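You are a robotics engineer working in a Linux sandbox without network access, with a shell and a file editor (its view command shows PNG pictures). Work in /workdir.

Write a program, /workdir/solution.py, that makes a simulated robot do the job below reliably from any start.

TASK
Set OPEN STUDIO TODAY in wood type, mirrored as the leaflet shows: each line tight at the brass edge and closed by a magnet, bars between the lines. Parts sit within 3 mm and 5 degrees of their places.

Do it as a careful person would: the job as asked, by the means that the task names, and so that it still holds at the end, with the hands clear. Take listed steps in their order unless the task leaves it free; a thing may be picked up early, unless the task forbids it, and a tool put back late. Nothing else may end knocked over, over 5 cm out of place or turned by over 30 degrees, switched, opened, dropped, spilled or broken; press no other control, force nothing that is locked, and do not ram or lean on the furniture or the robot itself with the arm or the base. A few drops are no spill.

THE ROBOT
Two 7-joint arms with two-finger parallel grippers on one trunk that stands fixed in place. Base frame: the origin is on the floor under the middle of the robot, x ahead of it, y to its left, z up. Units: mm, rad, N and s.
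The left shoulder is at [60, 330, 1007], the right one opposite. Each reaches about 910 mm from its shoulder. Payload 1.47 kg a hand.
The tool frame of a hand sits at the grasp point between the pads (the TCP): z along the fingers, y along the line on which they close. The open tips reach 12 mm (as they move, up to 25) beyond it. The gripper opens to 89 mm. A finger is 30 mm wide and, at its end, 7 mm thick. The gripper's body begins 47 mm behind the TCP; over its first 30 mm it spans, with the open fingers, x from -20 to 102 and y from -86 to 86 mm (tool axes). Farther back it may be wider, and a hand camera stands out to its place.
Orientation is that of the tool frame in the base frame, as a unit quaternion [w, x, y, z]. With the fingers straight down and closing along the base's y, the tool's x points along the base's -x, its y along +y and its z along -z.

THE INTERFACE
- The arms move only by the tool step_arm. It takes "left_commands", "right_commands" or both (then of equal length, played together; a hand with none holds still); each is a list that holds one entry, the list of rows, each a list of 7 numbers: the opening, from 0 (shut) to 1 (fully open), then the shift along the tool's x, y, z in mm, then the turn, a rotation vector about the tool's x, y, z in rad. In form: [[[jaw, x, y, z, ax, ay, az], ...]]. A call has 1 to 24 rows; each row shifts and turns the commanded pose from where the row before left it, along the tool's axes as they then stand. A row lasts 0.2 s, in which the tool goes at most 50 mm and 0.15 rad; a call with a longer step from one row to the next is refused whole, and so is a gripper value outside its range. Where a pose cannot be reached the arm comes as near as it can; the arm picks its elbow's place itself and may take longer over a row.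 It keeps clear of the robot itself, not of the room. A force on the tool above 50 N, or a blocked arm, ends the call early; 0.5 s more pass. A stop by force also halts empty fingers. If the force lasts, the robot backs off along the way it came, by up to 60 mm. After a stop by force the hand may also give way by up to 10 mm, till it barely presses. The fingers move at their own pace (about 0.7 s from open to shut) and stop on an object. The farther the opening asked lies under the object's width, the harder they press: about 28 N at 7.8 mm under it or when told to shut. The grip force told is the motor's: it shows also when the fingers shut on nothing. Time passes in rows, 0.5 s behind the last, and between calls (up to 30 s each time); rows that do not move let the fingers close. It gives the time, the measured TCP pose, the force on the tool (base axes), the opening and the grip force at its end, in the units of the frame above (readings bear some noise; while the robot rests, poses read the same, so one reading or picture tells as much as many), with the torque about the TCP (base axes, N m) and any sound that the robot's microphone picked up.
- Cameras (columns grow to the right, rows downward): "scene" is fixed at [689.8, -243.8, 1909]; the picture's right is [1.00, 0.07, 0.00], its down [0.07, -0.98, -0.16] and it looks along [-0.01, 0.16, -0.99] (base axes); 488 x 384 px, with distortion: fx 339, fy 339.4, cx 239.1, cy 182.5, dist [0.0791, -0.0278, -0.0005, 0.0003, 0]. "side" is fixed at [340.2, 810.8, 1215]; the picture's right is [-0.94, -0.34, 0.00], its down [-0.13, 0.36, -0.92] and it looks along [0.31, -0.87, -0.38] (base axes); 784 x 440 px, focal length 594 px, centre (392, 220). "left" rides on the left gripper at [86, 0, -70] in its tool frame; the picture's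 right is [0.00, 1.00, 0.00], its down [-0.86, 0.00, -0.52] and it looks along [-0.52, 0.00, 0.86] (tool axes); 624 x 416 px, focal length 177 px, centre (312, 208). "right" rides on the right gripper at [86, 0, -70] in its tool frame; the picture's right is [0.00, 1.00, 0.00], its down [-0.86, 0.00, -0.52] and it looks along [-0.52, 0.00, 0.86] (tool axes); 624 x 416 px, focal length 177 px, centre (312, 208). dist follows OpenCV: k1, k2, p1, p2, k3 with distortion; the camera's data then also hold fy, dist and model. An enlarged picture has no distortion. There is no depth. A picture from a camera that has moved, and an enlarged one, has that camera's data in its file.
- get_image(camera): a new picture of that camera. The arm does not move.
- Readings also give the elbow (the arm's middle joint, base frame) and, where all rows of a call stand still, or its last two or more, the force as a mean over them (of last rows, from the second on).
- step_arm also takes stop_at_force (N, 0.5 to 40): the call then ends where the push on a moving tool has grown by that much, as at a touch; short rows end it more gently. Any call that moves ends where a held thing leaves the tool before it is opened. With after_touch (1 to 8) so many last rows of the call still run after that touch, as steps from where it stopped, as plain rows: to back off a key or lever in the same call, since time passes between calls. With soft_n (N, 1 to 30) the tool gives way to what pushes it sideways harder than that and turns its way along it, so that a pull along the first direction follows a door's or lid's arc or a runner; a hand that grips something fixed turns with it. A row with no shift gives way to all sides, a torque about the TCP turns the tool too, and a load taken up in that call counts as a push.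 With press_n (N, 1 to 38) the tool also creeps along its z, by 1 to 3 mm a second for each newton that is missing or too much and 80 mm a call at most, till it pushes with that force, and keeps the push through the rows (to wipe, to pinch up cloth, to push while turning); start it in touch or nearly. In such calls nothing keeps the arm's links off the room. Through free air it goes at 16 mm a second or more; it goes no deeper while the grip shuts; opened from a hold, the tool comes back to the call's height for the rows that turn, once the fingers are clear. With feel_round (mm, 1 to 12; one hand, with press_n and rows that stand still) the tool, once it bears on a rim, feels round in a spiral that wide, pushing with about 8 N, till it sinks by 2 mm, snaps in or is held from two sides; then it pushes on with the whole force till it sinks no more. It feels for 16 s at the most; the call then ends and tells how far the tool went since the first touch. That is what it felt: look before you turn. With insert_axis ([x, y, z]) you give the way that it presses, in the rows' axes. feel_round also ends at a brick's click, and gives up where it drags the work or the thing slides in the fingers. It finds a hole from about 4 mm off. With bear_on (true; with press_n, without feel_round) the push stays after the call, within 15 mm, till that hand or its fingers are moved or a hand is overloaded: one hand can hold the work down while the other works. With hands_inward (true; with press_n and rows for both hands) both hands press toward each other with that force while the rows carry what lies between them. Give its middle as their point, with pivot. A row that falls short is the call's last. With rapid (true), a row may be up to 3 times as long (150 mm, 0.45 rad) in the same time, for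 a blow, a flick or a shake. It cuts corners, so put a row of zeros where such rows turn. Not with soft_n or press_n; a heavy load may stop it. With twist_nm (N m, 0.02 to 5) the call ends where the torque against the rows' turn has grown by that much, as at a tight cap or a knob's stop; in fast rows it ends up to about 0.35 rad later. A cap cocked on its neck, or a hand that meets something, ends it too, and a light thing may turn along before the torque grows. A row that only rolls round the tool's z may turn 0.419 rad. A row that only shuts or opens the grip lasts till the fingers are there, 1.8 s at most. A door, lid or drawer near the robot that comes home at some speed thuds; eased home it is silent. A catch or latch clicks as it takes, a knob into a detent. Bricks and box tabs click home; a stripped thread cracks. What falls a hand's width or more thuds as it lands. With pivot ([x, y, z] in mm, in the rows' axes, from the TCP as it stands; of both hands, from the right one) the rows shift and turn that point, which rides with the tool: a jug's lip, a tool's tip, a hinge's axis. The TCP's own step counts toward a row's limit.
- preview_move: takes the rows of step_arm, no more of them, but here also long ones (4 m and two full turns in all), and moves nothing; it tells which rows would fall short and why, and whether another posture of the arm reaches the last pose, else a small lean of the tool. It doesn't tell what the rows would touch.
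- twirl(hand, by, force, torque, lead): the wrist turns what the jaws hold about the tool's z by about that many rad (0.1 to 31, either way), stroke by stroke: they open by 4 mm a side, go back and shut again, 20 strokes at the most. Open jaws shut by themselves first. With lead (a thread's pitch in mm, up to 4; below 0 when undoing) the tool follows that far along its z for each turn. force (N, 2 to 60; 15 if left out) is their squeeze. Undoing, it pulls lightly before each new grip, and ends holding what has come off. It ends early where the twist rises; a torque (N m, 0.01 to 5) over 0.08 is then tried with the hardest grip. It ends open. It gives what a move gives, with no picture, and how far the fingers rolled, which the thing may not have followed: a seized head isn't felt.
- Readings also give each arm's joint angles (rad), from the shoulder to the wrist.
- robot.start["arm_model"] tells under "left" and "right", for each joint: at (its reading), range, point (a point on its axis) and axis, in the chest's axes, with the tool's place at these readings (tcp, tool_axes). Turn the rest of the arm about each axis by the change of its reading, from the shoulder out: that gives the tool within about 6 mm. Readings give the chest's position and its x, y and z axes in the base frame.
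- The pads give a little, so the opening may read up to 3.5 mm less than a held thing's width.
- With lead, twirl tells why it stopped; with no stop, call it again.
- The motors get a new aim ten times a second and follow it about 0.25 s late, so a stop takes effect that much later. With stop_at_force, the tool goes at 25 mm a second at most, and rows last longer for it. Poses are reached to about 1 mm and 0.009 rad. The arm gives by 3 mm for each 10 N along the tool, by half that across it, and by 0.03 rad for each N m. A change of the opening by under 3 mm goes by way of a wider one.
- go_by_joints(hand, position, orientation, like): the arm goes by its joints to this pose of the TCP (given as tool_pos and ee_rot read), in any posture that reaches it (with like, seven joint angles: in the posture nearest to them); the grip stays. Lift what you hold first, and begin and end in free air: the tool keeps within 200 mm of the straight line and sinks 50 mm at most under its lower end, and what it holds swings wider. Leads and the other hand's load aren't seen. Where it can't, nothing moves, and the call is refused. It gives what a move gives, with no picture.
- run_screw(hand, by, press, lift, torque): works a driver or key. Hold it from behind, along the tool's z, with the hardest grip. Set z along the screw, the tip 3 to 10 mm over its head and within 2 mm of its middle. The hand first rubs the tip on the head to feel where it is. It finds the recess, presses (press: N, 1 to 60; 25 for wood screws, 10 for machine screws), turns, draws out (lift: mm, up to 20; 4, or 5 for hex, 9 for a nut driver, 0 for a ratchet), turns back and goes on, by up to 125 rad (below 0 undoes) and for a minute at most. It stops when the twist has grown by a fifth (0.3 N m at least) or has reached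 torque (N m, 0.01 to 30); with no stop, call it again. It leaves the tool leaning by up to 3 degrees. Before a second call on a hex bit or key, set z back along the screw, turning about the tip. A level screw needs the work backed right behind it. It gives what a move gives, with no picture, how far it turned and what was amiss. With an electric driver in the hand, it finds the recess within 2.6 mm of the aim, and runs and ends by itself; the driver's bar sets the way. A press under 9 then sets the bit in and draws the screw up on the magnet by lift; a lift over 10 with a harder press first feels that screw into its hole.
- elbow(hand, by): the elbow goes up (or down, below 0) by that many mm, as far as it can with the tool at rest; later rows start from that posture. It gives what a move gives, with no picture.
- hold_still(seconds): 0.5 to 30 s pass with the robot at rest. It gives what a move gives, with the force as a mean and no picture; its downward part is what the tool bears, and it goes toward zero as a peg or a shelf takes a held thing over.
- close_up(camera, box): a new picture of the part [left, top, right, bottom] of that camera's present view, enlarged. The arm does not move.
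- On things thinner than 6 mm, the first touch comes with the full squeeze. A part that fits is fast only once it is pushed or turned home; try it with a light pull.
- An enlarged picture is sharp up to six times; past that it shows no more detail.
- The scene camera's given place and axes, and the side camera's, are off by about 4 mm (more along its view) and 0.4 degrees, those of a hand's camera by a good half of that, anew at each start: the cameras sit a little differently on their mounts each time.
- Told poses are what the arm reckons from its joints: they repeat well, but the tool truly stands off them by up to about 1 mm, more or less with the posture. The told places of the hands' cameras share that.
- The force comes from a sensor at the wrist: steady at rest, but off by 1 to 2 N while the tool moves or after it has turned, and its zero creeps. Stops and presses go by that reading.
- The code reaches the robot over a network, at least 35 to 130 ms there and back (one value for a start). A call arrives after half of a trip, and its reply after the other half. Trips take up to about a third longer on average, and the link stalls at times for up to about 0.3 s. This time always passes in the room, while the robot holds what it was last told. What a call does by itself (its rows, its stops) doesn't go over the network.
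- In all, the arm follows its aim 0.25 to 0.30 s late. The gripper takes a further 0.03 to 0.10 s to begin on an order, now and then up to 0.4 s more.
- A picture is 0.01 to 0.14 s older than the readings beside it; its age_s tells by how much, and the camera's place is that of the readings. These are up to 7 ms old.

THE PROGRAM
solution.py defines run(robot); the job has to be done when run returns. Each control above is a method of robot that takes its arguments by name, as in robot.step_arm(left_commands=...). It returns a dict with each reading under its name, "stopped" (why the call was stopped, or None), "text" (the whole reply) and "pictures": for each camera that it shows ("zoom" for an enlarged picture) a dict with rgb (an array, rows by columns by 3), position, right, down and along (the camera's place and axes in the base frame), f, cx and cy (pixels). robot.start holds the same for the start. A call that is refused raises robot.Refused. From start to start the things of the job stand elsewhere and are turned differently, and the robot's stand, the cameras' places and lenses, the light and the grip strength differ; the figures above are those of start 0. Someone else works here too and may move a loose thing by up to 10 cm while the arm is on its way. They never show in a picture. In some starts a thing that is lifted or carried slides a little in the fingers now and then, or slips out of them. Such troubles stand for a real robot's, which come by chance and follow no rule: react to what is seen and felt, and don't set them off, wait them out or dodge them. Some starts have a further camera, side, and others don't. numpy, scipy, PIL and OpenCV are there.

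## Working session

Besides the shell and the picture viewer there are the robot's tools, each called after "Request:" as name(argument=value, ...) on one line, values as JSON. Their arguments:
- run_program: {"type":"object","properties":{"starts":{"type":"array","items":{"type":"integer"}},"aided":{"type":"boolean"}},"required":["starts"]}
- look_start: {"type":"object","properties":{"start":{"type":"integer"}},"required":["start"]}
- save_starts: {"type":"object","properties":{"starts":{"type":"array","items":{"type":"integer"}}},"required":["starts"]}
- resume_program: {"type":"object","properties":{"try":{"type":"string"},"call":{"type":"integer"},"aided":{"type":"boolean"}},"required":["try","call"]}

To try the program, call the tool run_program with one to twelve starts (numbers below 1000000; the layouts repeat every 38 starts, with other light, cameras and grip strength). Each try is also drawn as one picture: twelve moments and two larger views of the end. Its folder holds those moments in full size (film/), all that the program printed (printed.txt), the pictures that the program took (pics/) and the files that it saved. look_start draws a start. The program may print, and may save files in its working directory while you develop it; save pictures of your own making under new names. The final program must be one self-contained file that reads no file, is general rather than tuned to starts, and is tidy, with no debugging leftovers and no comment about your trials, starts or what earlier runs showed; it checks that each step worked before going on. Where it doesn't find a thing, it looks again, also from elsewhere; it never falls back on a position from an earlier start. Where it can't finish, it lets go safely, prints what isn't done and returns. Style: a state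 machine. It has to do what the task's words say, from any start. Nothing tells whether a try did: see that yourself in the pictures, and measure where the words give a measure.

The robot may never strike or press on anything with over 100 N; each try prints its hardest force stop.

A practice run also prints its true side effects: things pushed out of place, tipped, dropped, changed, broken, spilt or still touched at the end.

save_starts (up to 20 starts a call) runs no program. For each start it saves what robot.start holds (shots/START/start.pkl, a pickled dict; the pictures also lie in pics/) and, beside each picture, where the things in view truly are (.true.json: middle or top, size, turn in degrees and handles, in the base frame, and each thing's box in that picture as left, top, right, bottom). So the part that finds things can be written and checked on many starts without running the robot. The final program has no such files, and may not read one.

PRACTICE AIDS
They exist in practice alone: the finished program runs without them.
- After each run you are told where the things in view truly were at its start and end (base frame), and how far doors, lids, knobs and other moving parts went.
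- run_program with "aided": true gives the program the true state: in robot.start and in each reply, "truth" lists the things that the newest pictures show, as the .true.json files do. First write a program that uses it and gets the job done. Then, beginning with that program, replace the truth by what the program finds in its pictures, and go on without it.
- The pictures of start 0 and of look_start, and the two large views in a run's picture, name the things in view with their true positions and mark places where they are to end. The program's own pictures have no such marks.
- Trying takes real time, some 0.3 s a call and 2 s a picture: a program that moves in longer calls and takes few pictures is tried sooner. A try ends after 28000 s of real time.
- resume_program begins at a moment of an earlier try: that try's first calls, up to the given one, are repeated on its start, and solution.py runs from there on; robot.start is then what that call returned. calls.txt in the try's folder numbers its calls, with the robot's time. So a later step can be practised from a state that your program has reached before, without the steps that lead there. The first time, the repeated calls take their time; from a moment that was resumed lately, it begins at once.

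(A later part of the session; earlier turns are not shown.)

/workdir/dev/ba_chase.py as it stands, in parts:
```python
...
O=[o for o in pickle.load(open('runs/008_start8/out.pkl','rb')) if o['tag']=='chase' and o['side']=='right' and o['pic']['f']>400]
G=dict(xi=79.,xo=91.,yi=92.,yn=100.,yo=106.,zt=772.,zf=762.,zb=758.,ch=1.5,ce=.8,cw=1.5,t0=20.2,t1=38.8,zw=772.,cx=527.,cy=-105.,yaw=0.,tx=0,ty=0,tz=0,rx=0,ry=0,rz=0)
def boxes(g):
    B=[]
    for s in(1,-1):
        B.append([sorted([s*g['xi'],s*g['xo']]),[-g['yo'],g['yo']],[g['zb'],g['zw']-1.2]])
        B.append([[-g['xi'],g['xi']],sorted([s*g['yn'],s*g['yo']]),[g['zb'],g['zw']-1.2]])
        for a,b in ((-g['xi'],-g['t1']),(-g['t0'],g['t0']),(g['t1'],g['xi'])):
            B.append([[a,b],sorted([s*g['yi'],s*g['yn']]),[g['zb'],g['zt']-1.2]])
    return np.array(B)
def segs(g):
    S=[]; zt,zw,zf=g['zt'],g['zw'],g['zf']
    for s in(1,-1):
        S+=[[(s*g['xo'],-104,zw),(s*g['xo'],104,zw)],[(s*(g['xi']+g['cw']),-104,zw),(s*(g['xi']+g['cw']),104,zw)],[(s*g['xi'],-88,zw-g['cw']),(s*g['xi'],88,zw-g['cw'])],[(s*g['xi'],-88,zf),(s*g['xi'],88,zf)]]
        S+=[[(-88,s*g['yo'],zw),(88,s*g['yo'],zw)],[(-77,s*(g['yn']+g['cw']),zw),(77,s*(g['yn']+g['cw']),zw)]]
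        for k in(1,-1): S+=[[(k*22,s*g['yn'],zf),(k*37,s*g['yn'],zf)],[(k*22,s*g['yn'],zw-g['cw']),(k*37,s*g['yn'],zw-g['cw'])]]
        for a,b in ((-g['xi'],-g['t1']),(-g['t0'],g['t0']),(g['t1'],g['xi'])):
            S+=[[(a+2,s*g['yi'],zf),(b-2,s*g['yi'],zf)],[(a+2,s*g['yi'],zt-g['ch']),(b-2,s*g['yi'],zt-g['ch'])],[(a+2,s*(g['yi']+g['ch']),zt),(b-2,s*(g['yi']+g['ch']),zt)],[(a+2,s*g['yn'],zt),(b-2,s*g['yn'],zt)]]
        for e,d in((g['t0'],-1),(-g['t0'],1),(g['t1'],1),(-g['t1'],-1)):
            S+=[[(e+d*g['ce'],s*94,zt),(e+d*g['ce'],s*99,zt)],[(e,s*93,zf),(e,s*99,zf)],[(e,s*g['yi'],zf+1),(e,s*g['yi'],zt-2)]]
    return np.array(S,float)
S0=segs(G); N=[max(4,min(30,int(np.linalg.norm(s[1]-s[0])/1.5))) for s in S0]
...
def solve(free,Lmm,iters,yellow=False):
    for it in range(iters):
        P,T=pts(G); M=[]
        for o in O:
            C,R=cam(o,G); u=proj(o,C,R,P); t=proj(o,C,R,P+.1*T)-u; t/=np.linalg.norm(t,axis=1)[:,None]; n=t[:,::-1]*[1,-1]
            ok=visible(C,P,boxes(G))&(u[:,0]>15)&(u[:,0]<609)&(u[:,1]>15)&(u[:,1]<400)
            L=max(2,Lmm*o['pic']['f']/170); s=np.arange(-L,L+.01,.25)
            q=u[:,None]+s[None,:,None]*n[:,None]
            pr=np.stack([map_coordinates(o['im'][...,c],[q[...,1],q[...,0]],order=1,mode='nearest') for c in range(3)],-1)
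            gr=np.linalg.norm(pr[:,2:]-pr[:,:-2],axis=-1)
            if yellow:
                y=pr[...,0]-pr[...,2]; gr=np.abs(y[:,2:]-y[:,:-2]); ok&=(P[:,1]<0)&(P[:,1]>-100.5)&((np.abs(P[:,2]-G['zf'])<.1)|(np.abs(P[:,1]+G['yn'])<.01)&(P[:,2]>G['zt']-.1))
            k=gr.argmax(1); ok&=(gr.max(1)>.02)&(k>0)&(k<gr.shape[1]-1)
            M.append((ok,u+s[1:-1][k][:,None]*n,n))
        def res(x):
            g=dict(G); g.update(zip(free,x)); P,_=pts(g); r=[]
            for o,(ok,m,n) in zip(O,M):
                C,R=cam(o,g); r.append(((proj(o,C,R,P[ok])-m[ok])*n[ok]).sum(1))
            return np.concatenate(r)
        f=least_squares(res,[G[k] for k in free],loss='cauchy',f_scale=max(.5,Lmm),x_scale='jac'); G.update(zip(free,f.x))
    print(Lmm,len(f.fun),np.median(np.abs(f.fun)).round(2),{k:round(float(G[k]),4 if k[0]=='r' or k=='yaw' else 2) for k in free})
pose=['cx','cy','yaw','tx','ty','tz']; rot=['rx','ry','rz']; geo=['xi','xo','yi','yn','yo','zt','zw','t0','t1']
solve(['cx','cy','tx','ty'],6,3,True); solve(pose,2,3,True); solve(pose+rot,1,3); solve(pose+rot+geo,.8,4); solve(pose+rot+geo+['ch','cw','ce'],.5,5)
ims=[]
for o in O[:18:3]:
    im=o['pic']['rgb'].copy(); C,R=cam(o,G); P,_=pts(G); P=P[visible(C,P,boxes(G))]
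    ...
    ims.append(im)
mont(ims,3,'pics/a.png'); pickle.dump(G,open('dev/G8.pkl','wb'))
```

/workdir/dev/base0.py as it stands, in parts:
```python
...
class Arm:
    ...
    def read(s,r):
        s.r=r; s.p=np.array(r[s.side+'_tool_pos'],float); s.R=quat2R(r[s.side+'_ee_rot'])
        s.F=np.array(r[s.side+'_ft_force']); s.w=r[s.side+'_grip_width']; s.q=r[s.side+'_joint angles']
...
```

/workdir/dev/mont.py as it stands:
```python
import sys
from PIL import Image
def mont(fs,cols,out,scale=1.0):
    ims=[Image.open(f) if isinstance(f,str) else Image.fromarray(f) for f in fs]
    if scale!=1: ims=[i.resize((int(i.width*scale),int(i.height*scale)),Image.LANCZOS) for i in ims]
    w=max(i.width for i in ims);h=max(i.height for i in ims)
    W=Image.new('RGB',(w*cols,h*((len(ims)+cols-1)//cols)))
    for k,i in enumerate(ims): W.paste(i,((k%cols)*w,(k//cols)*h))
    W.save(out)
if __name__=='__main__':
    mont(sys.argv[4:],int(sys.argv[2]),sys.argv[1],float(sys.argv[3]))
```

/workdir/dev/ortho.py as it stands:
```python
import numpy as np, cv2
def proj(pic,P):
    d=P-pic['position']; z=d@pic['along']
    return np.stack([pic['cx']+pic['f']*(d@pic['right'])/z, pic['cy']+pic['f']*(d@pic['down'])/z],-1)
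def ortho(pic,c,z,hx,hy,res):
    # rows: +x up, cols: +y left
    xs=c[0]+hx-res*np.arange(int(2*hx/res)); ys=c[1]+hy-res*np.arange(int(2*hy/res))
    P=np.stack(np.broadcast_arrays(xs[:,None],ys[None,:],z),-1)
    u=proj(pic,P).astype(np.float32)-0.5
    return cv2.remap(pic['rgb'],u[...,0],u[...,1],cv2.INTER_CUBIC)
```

View /workdir/pics/a.png

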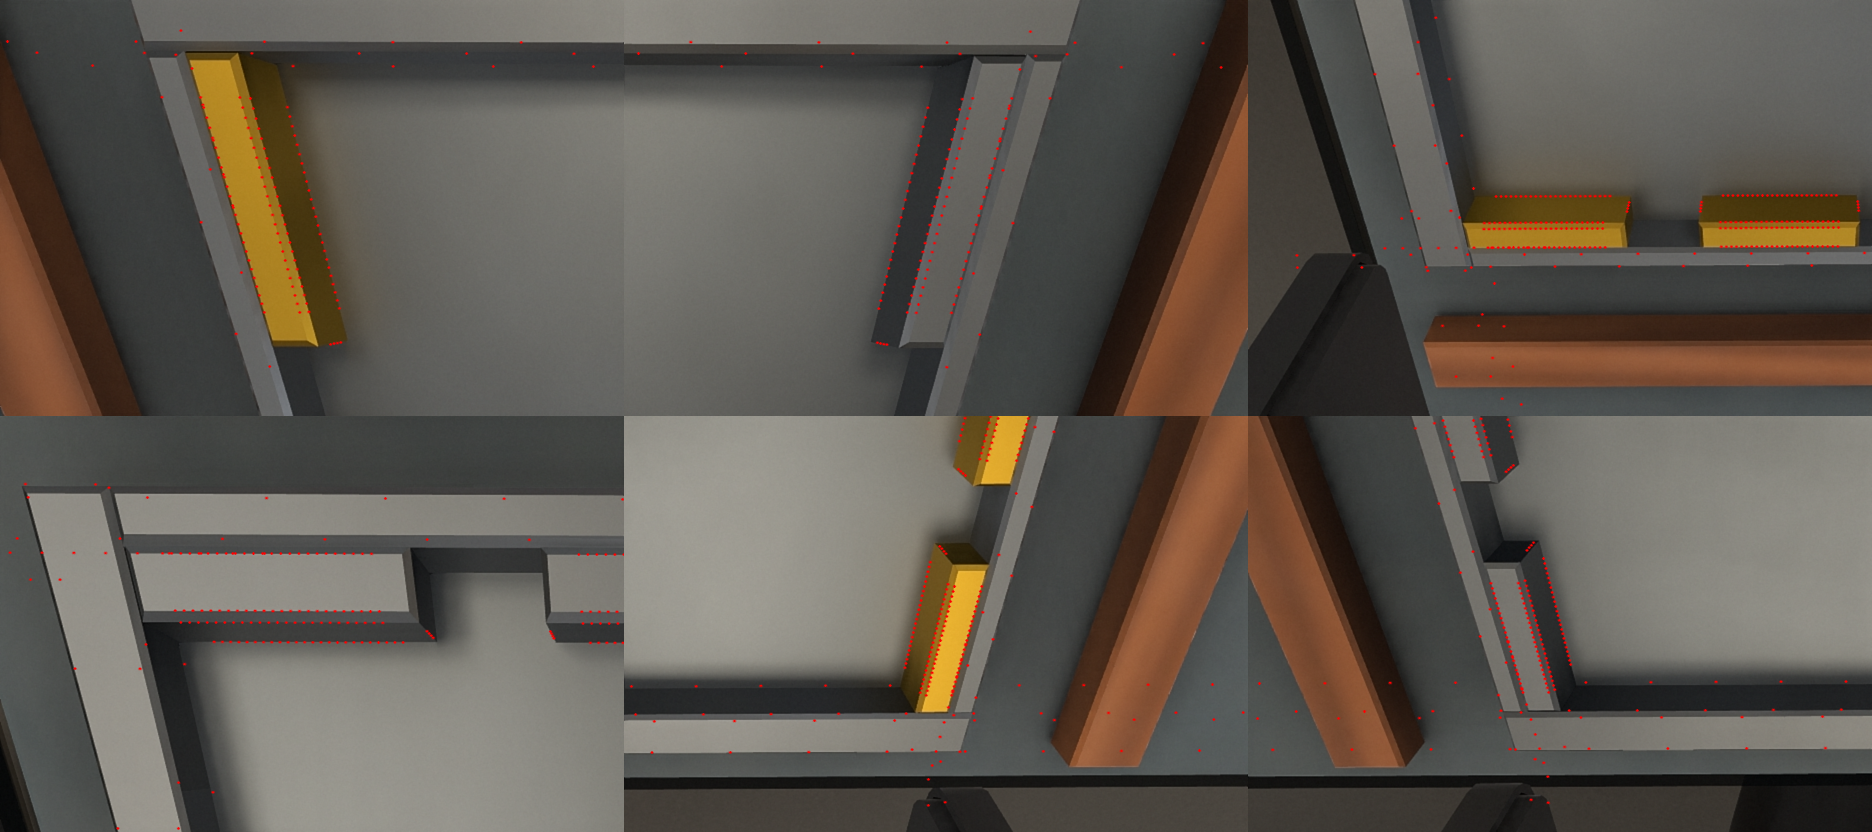

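```bash
cd /workdir; python3 - <<'E'
s=open('dev/ba_chase.py').read()
s=s.replace("cx=527.,","bw=9.,bc=1.5,bl=99.5,bh=770.,cx=527.,")
s=s.replace("    return np.array(B)","        B.append([[-99.5,99.5],[s*147-9,s*147+9],[758,768.5]])\n    return np.array(B)")
s=s.replace("    return np.array(S,float)","""        for k in(1,-1):
            S+=[[(-95,s*147+k*g['bw'],758),(95,s*147+k*g['bw'],758)],[(-95,s*147+k*g['bw'],g['bh']-g['bc']),(95,s*147+k*g['bw'],g['bh']-g['bc'])],[(k*g['bl'],s*147-7,g['bh']),(k*g['bl'],s*147+7,g['bh'])],[(k*g['bl'],s*147-7,758),(k*g['bl'],s*147+7,758)]]
    return np.array(S,float)""")
s=s.replace("pose=['cx','cy','yaw',","pose=['cx','cy',")
s=s.replace("solve(pose+rot,1,3); solve(pose+rot+geo,.8,4); solve(pose+rot+geo+['ch','cw','ce'],.5,5)","solve(pose+rot,1,3); solve(pose+rot+geo,1.5,4);solve(pose+rot+geo,.8,4); solve(pose+rot+geo+['ch','cw','ce','zf','bw','bl','bc'],.5,5)")
s=s.replace("O[:18:3]","O[:12:3]").replace("mont(ims,3,","mont(ims,2,")
open('dev/ba_chase.py','w').write(s)
E
python3 dev/ba_chase.py
```

```text
6 705 1.46 {'cx': 528.21, 'cy': -107.31, 'tx': -0.2, 'ty': 3.05}
2 692 0.4 {'cx': 528.56, 'cy': -104.18, 'tx': -1.79, 'ty': 2.81, 'tz': 5.65}
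1 3406 1.72 {'cx': 528.16, 'cy': -104.79, 'tx': -1.62, 'ty': 3.24, 'tz': 4.58, 'rx': 0.0017, 'ry': -0.0016, 'rz': -0.0017}
1.5 4182 1.01 {'cx': 528.01, 'cy': -105.15, 'tx': -0.77, 'ty': 1.88, 'tz': 2.91, 'rx': -0.0036, 'ry': -0.0004, 'rz': -0.0011, 'xi': 78.81, 'xo': 89.71, 'yi': 92.23, 'yn': 100.03, 'yo': 105.01, 'zt': 773.12, 'zw': 774.28, 't0': 20.05, 't1': 38.54}
0.8 4204 0.84 {'cx': 528.0, 'cy': -105.15, 'tx': -0.81, 'ty': 1.96, 'tz': 2.9, 'rx': -0.0032, 'ry': -0.0004, 'rz': -0.001, 'xi': 78.82, 'xo': 89.66, 'yi': 92.25, 'yn': 100.02, 'yo': 104.97, 'zt': 773.19, 'zw': 774.31, 't0': 20.0, 't1': 38.6}
0.5 3010 0.41 {'cx': 528.01, 'cy': -105.2, 'tx': -32.25, 'ty': 0.62, 'tz': 114.59, 'rx': -0.0027, 'ry': -0.0, 'rz': -0.0011, 'xi': 33.57, 'xo': 38.24, 'yi': 39.3, 'yn': 42.54, 'yo': 44.75, 'zt': 764.49, 'zw': 764.75, 't0': 8.55, 't1': 16.43, 'ch': 0.44, 'cw': 0.44, 'ce': -58083402279.0, 'zf': 759.46, 'bw': 88.25, 'bl': 48.66, 'bc': 7.76}
```

View /workdir/pics/a.png

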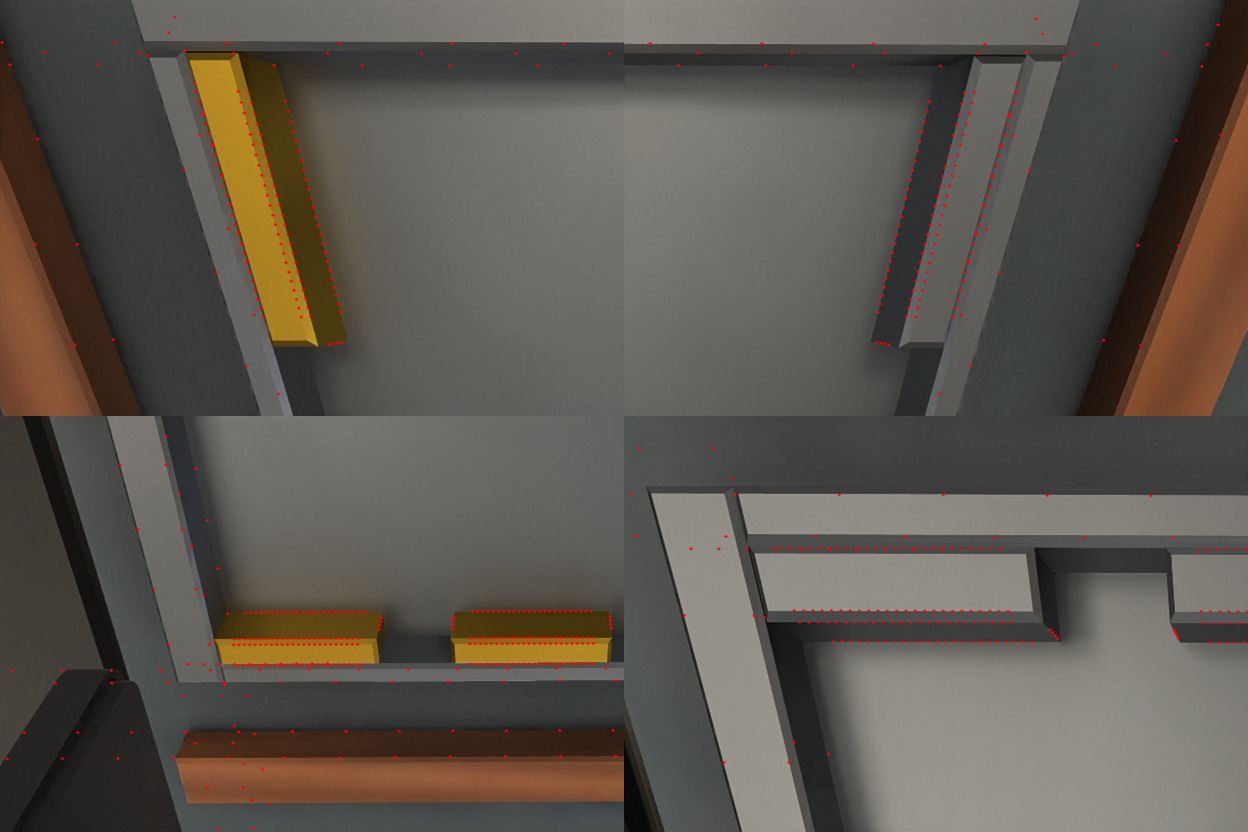

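```bash
cd /workdir; python3 - <<'E'
s=open('dev/ba_chase.py').read()
s=s.replace("[[(s*g['xo'],-104,zw),(s*g['xo'],104,zw)],","[[(s*(g['xo']-g['cw']),-104,zw),(s*(g['xo']-g['cw']),104,zw)],[(s*g['xo'],-104,zw-g['cw']),(s*g['xo'],104,zw-g['cw'])],")
s=s.replace("[[(-88,s*g['yo'],zw),(88,s*g['yo'],zw)],","[[(-77,s*(g['yo']-g['cw']),zw),(77,s*(g['yo']-g['cw']),zw)],[(-88,s*g['yo'],zw-g['cw']),(88,s*g['yo'],zw-g['cw'])],")
s=s.replace("(a+2,s*g['yn'],zt),(b-2,s*g['yn'],zt)","(a+2,s*(g['yn']-g['cb']),zt),(b-2,s*(g['yn']-g['cb']),zt)")
s=s.replace("zt=772.","cb=0.,zt=774.").replace("zw=772.","zw=774.").replace("xi=79.,xo=91.","xi=78.8,xo=90.8").replace("ch=1.5,ce=.8,cw=1.5,t0=20.2,t1=38.8","ch=1.2,ce=1.0,cw=1.2,t0=20.1,t1=38.6").replace("bc=1.5","bc=1.0")
i=s.index("solve(['cx','cy','tx','ty']"); j=s.index("ims=[]")
s=s[:i]+"""G.update({'cx': 528.0, 'cy': -105.15, 'tx': -0.81, 'ty': 1.96, 'tz': 2.9, 'rx': -0.0032, 'ry': -0.0004, 'rz': -0.001})
solve(pose+rot,.8,4); solve(pose+rot+geo,.6,4); solve(pose+rot+geo+['ch','cw','ce','cb','bc'],.45,6);solve(pose+rot+geo+['ch','cw','ce','cb','bc','zf'],.45,3)
"""+s[j:]
s=s.replace("x_scale='jac'","x_scale=[.005 if k[0]=='r' else 1 for k in free]")
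open('dev/ba_chase.py','w').write(s)
E
python3 dev/ba_chase.py
```

```text
0.8 4603 0.84 {'cx': 527.95, 'cy': -105.18, 'tx': -0.6, 'ty': 1.72, 'tz': 3.14, 'rx': -0.0042, 'ry': -0.0016, 'rz': -0.0011}
0.6 4520 0.71 {'cx': 527.96, 'cy': -105.17, 'tx': -0.44, 'ty': 1.78, 'tz': 2.27, 'rx': -0.0039, 'ry': -0.001, 'rz': -0.0011, 'xi': 79.16, 'xo': 91.26, 'yi': 92.55, 'yn': 100.35, 'yo': 106.65, 'zt': 773.65, 'zw': 774.07, 't0': 20.13, 't1': 38.7}
0.45 4391 0.43 {'cx': 528.02, 'cy': -105.14, 'tx': -0.1, 'ty': 1.94, 'tz': 1.73, 'rx': -0.0033, 'ry': -0.0017, 'rz': -0.0009, 'xi': 79.39, 'xo': 91.43, 'yi': 92.79, 'yn': 100.75, 'yo': 106.85, 'zt': 773.84, 'zw': 774.01, 't0': 20.17, 't1': 38.78, 'ch': 1.03, 'cw': 1.02, 'ce': 1.01, 'cb': 0.24, 'bc': 0.52}
0.45 4391 0.43 {'cx': 528.03, 'cy': -105.14, 'tx': -0.39, 'ty': 1.96, 'tz': 1.72, 'rx': -0.0032, 'ry': -0.0014, 'rz': -0.0008, 'xi': 79.03, 'xo': 91.03, 'yi': 92.38, 'yn': 100.31, 'yo': 106.38, 'zt': 774.63, 'zw': 774.79, 't0': 20.08, 't1': 38.6, 'ch': 1.03, 'cw': 1.02, 'ce': 1.0, 'cb': 0.24, 'bc': 0.41, 'zf': 762.84}
```

View /workdir/pics/a.png

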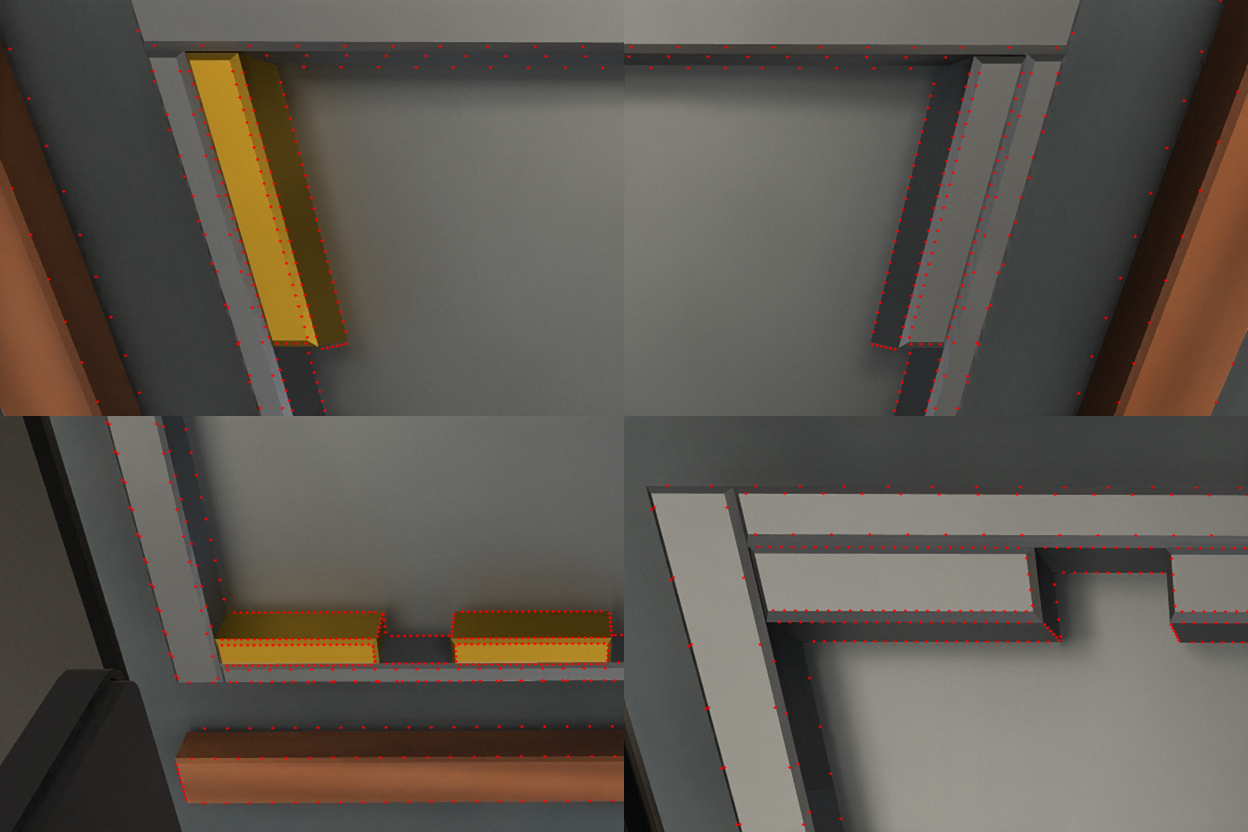

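```bash
cd /workdir; cat > dev/gl0.py <<'E'
import pickle,sys,numpy as np,cv2
from scipy.spatial.transform import Rotation as Rot
sys.path.insert(0,'dev')
from mont import mont
from ortho import *
O=pickle.load(open('runs/008_start8/out.pkl','rb'))
ims=[]
for o in O:
    t=o['tag']
    if isinstance(t,dict) and 'bar' not in t['name']:
        R=Rot.from_euler('z',t['yaw'],degrees=True).as_matrix(); c=np.array(t['centre']); c[2]=t['foot_top_z'][1]
        res=.14; xs=np.arange(-20,20,res); ys=-np.arange(-27,27,res)
        P=np.stack(np.broadcast_arrays(xs[None],ys[:,None],0),-1)@R.T+c
        u=proj(o['pic'],P).astype(np.float32)-.5
        ims.append(cv2.remap(o['pic']['rgb'],u[...,0],u[...,1],cv2.INTER_CUBIC))
mont(ims,7,'pics/a.png',0.9)
E
python3 dev/gl0.py; fc-list | head; ls /usr/share/fonts 2>/dev/null
```

```text
bash: fc-list: command not found
```

View /workdir/pics/a.png

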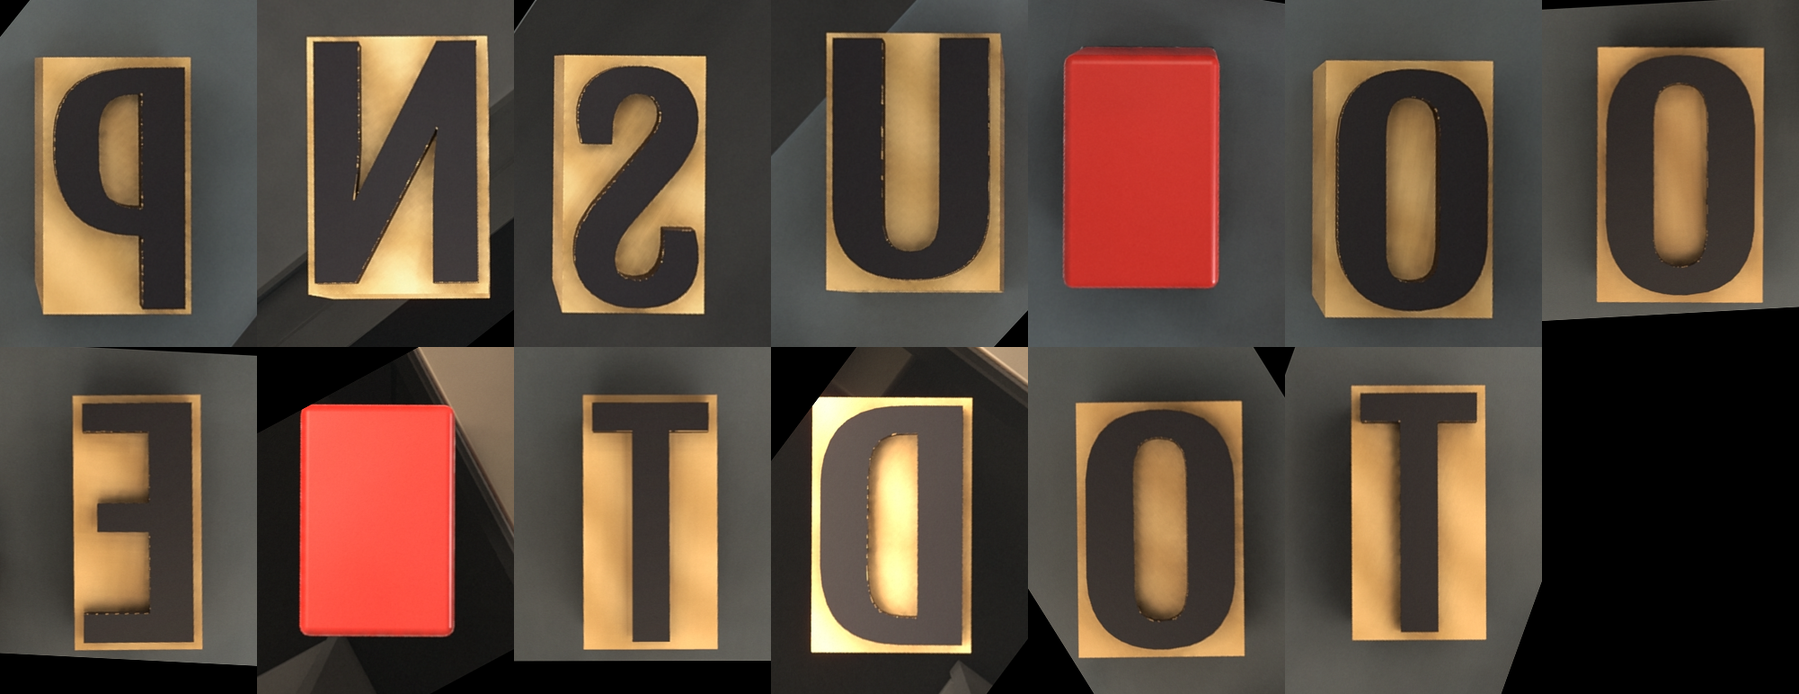

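```bash
cd /workdir; cat > dev/env.py <<'E'
import pickle,sys,json,numpy as np,cv2
sys.path.insert(0,'dev')
from mont import mont
def projd(pic,P):
    d=P-pic['position']; q=np.stack([d@pic['right'],d@pic['down']],-1)/(d@pic['along'])[...,None]
    if 'dist' in pic:
        r=(q**2).sum(-1,keepdims=True); q=q*(1+pic['dist'][0]*r+pic['dist'][1]*r*r)
    return q*[pic['f'],pic.get('fy',pic['f'])]+[pic['cx']-.5,pic['cy']-.5]
def centre(s):
    T=json.load(open(f'shots/{s}/pics/000_scene.true.json'))['things']
    b=T[1]['centre']; return np.array([b[0]+1,b[1]-147,0])
if __name__=='__main__':
  ims=[]
  for s,cam in((0,'scene'),(10,'scene'),(31,'scene'),(24,'scene')):
    p=pickle.load(open(f'shots/{s}/start.pkl','rb'))['pictures'][cam]; c=centre(s)
    xs=550-1.5*np.arange(500); ys=700-1.5*np.arange(940)
    P=np.stack(np.broadcast_arrays(xs[:,None],ys[None],756),-1)+c
    u=projd(p,P).astype(np.float32); im=cv2.remap(p['rgb'],u[...,0],u[...,1],cv2.INTER_CUBIC)
    im=np.clip((im/255.)**.6*255,0,255).astype(np.uint8)
    for x in range(-200,551,100):
        r=int((550-x)/1.5); im[min(r,499),::6]=(0,255,0); cv2.putText(im,str(x),(2,r-2),0,.4,(0,255,0))
    for y in range(-700,701,100):
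        r=int((700-y)/1.5); im[::6,min(r,939)]=(0,255,0); cv2.putText(im,str(y),(r+2,12),0,.4,(0,255,0))
    ims.append(im)
  mont(ims,2,'pics/a.png')
E
python3 dev/env.py
```

```text
(no output)
```

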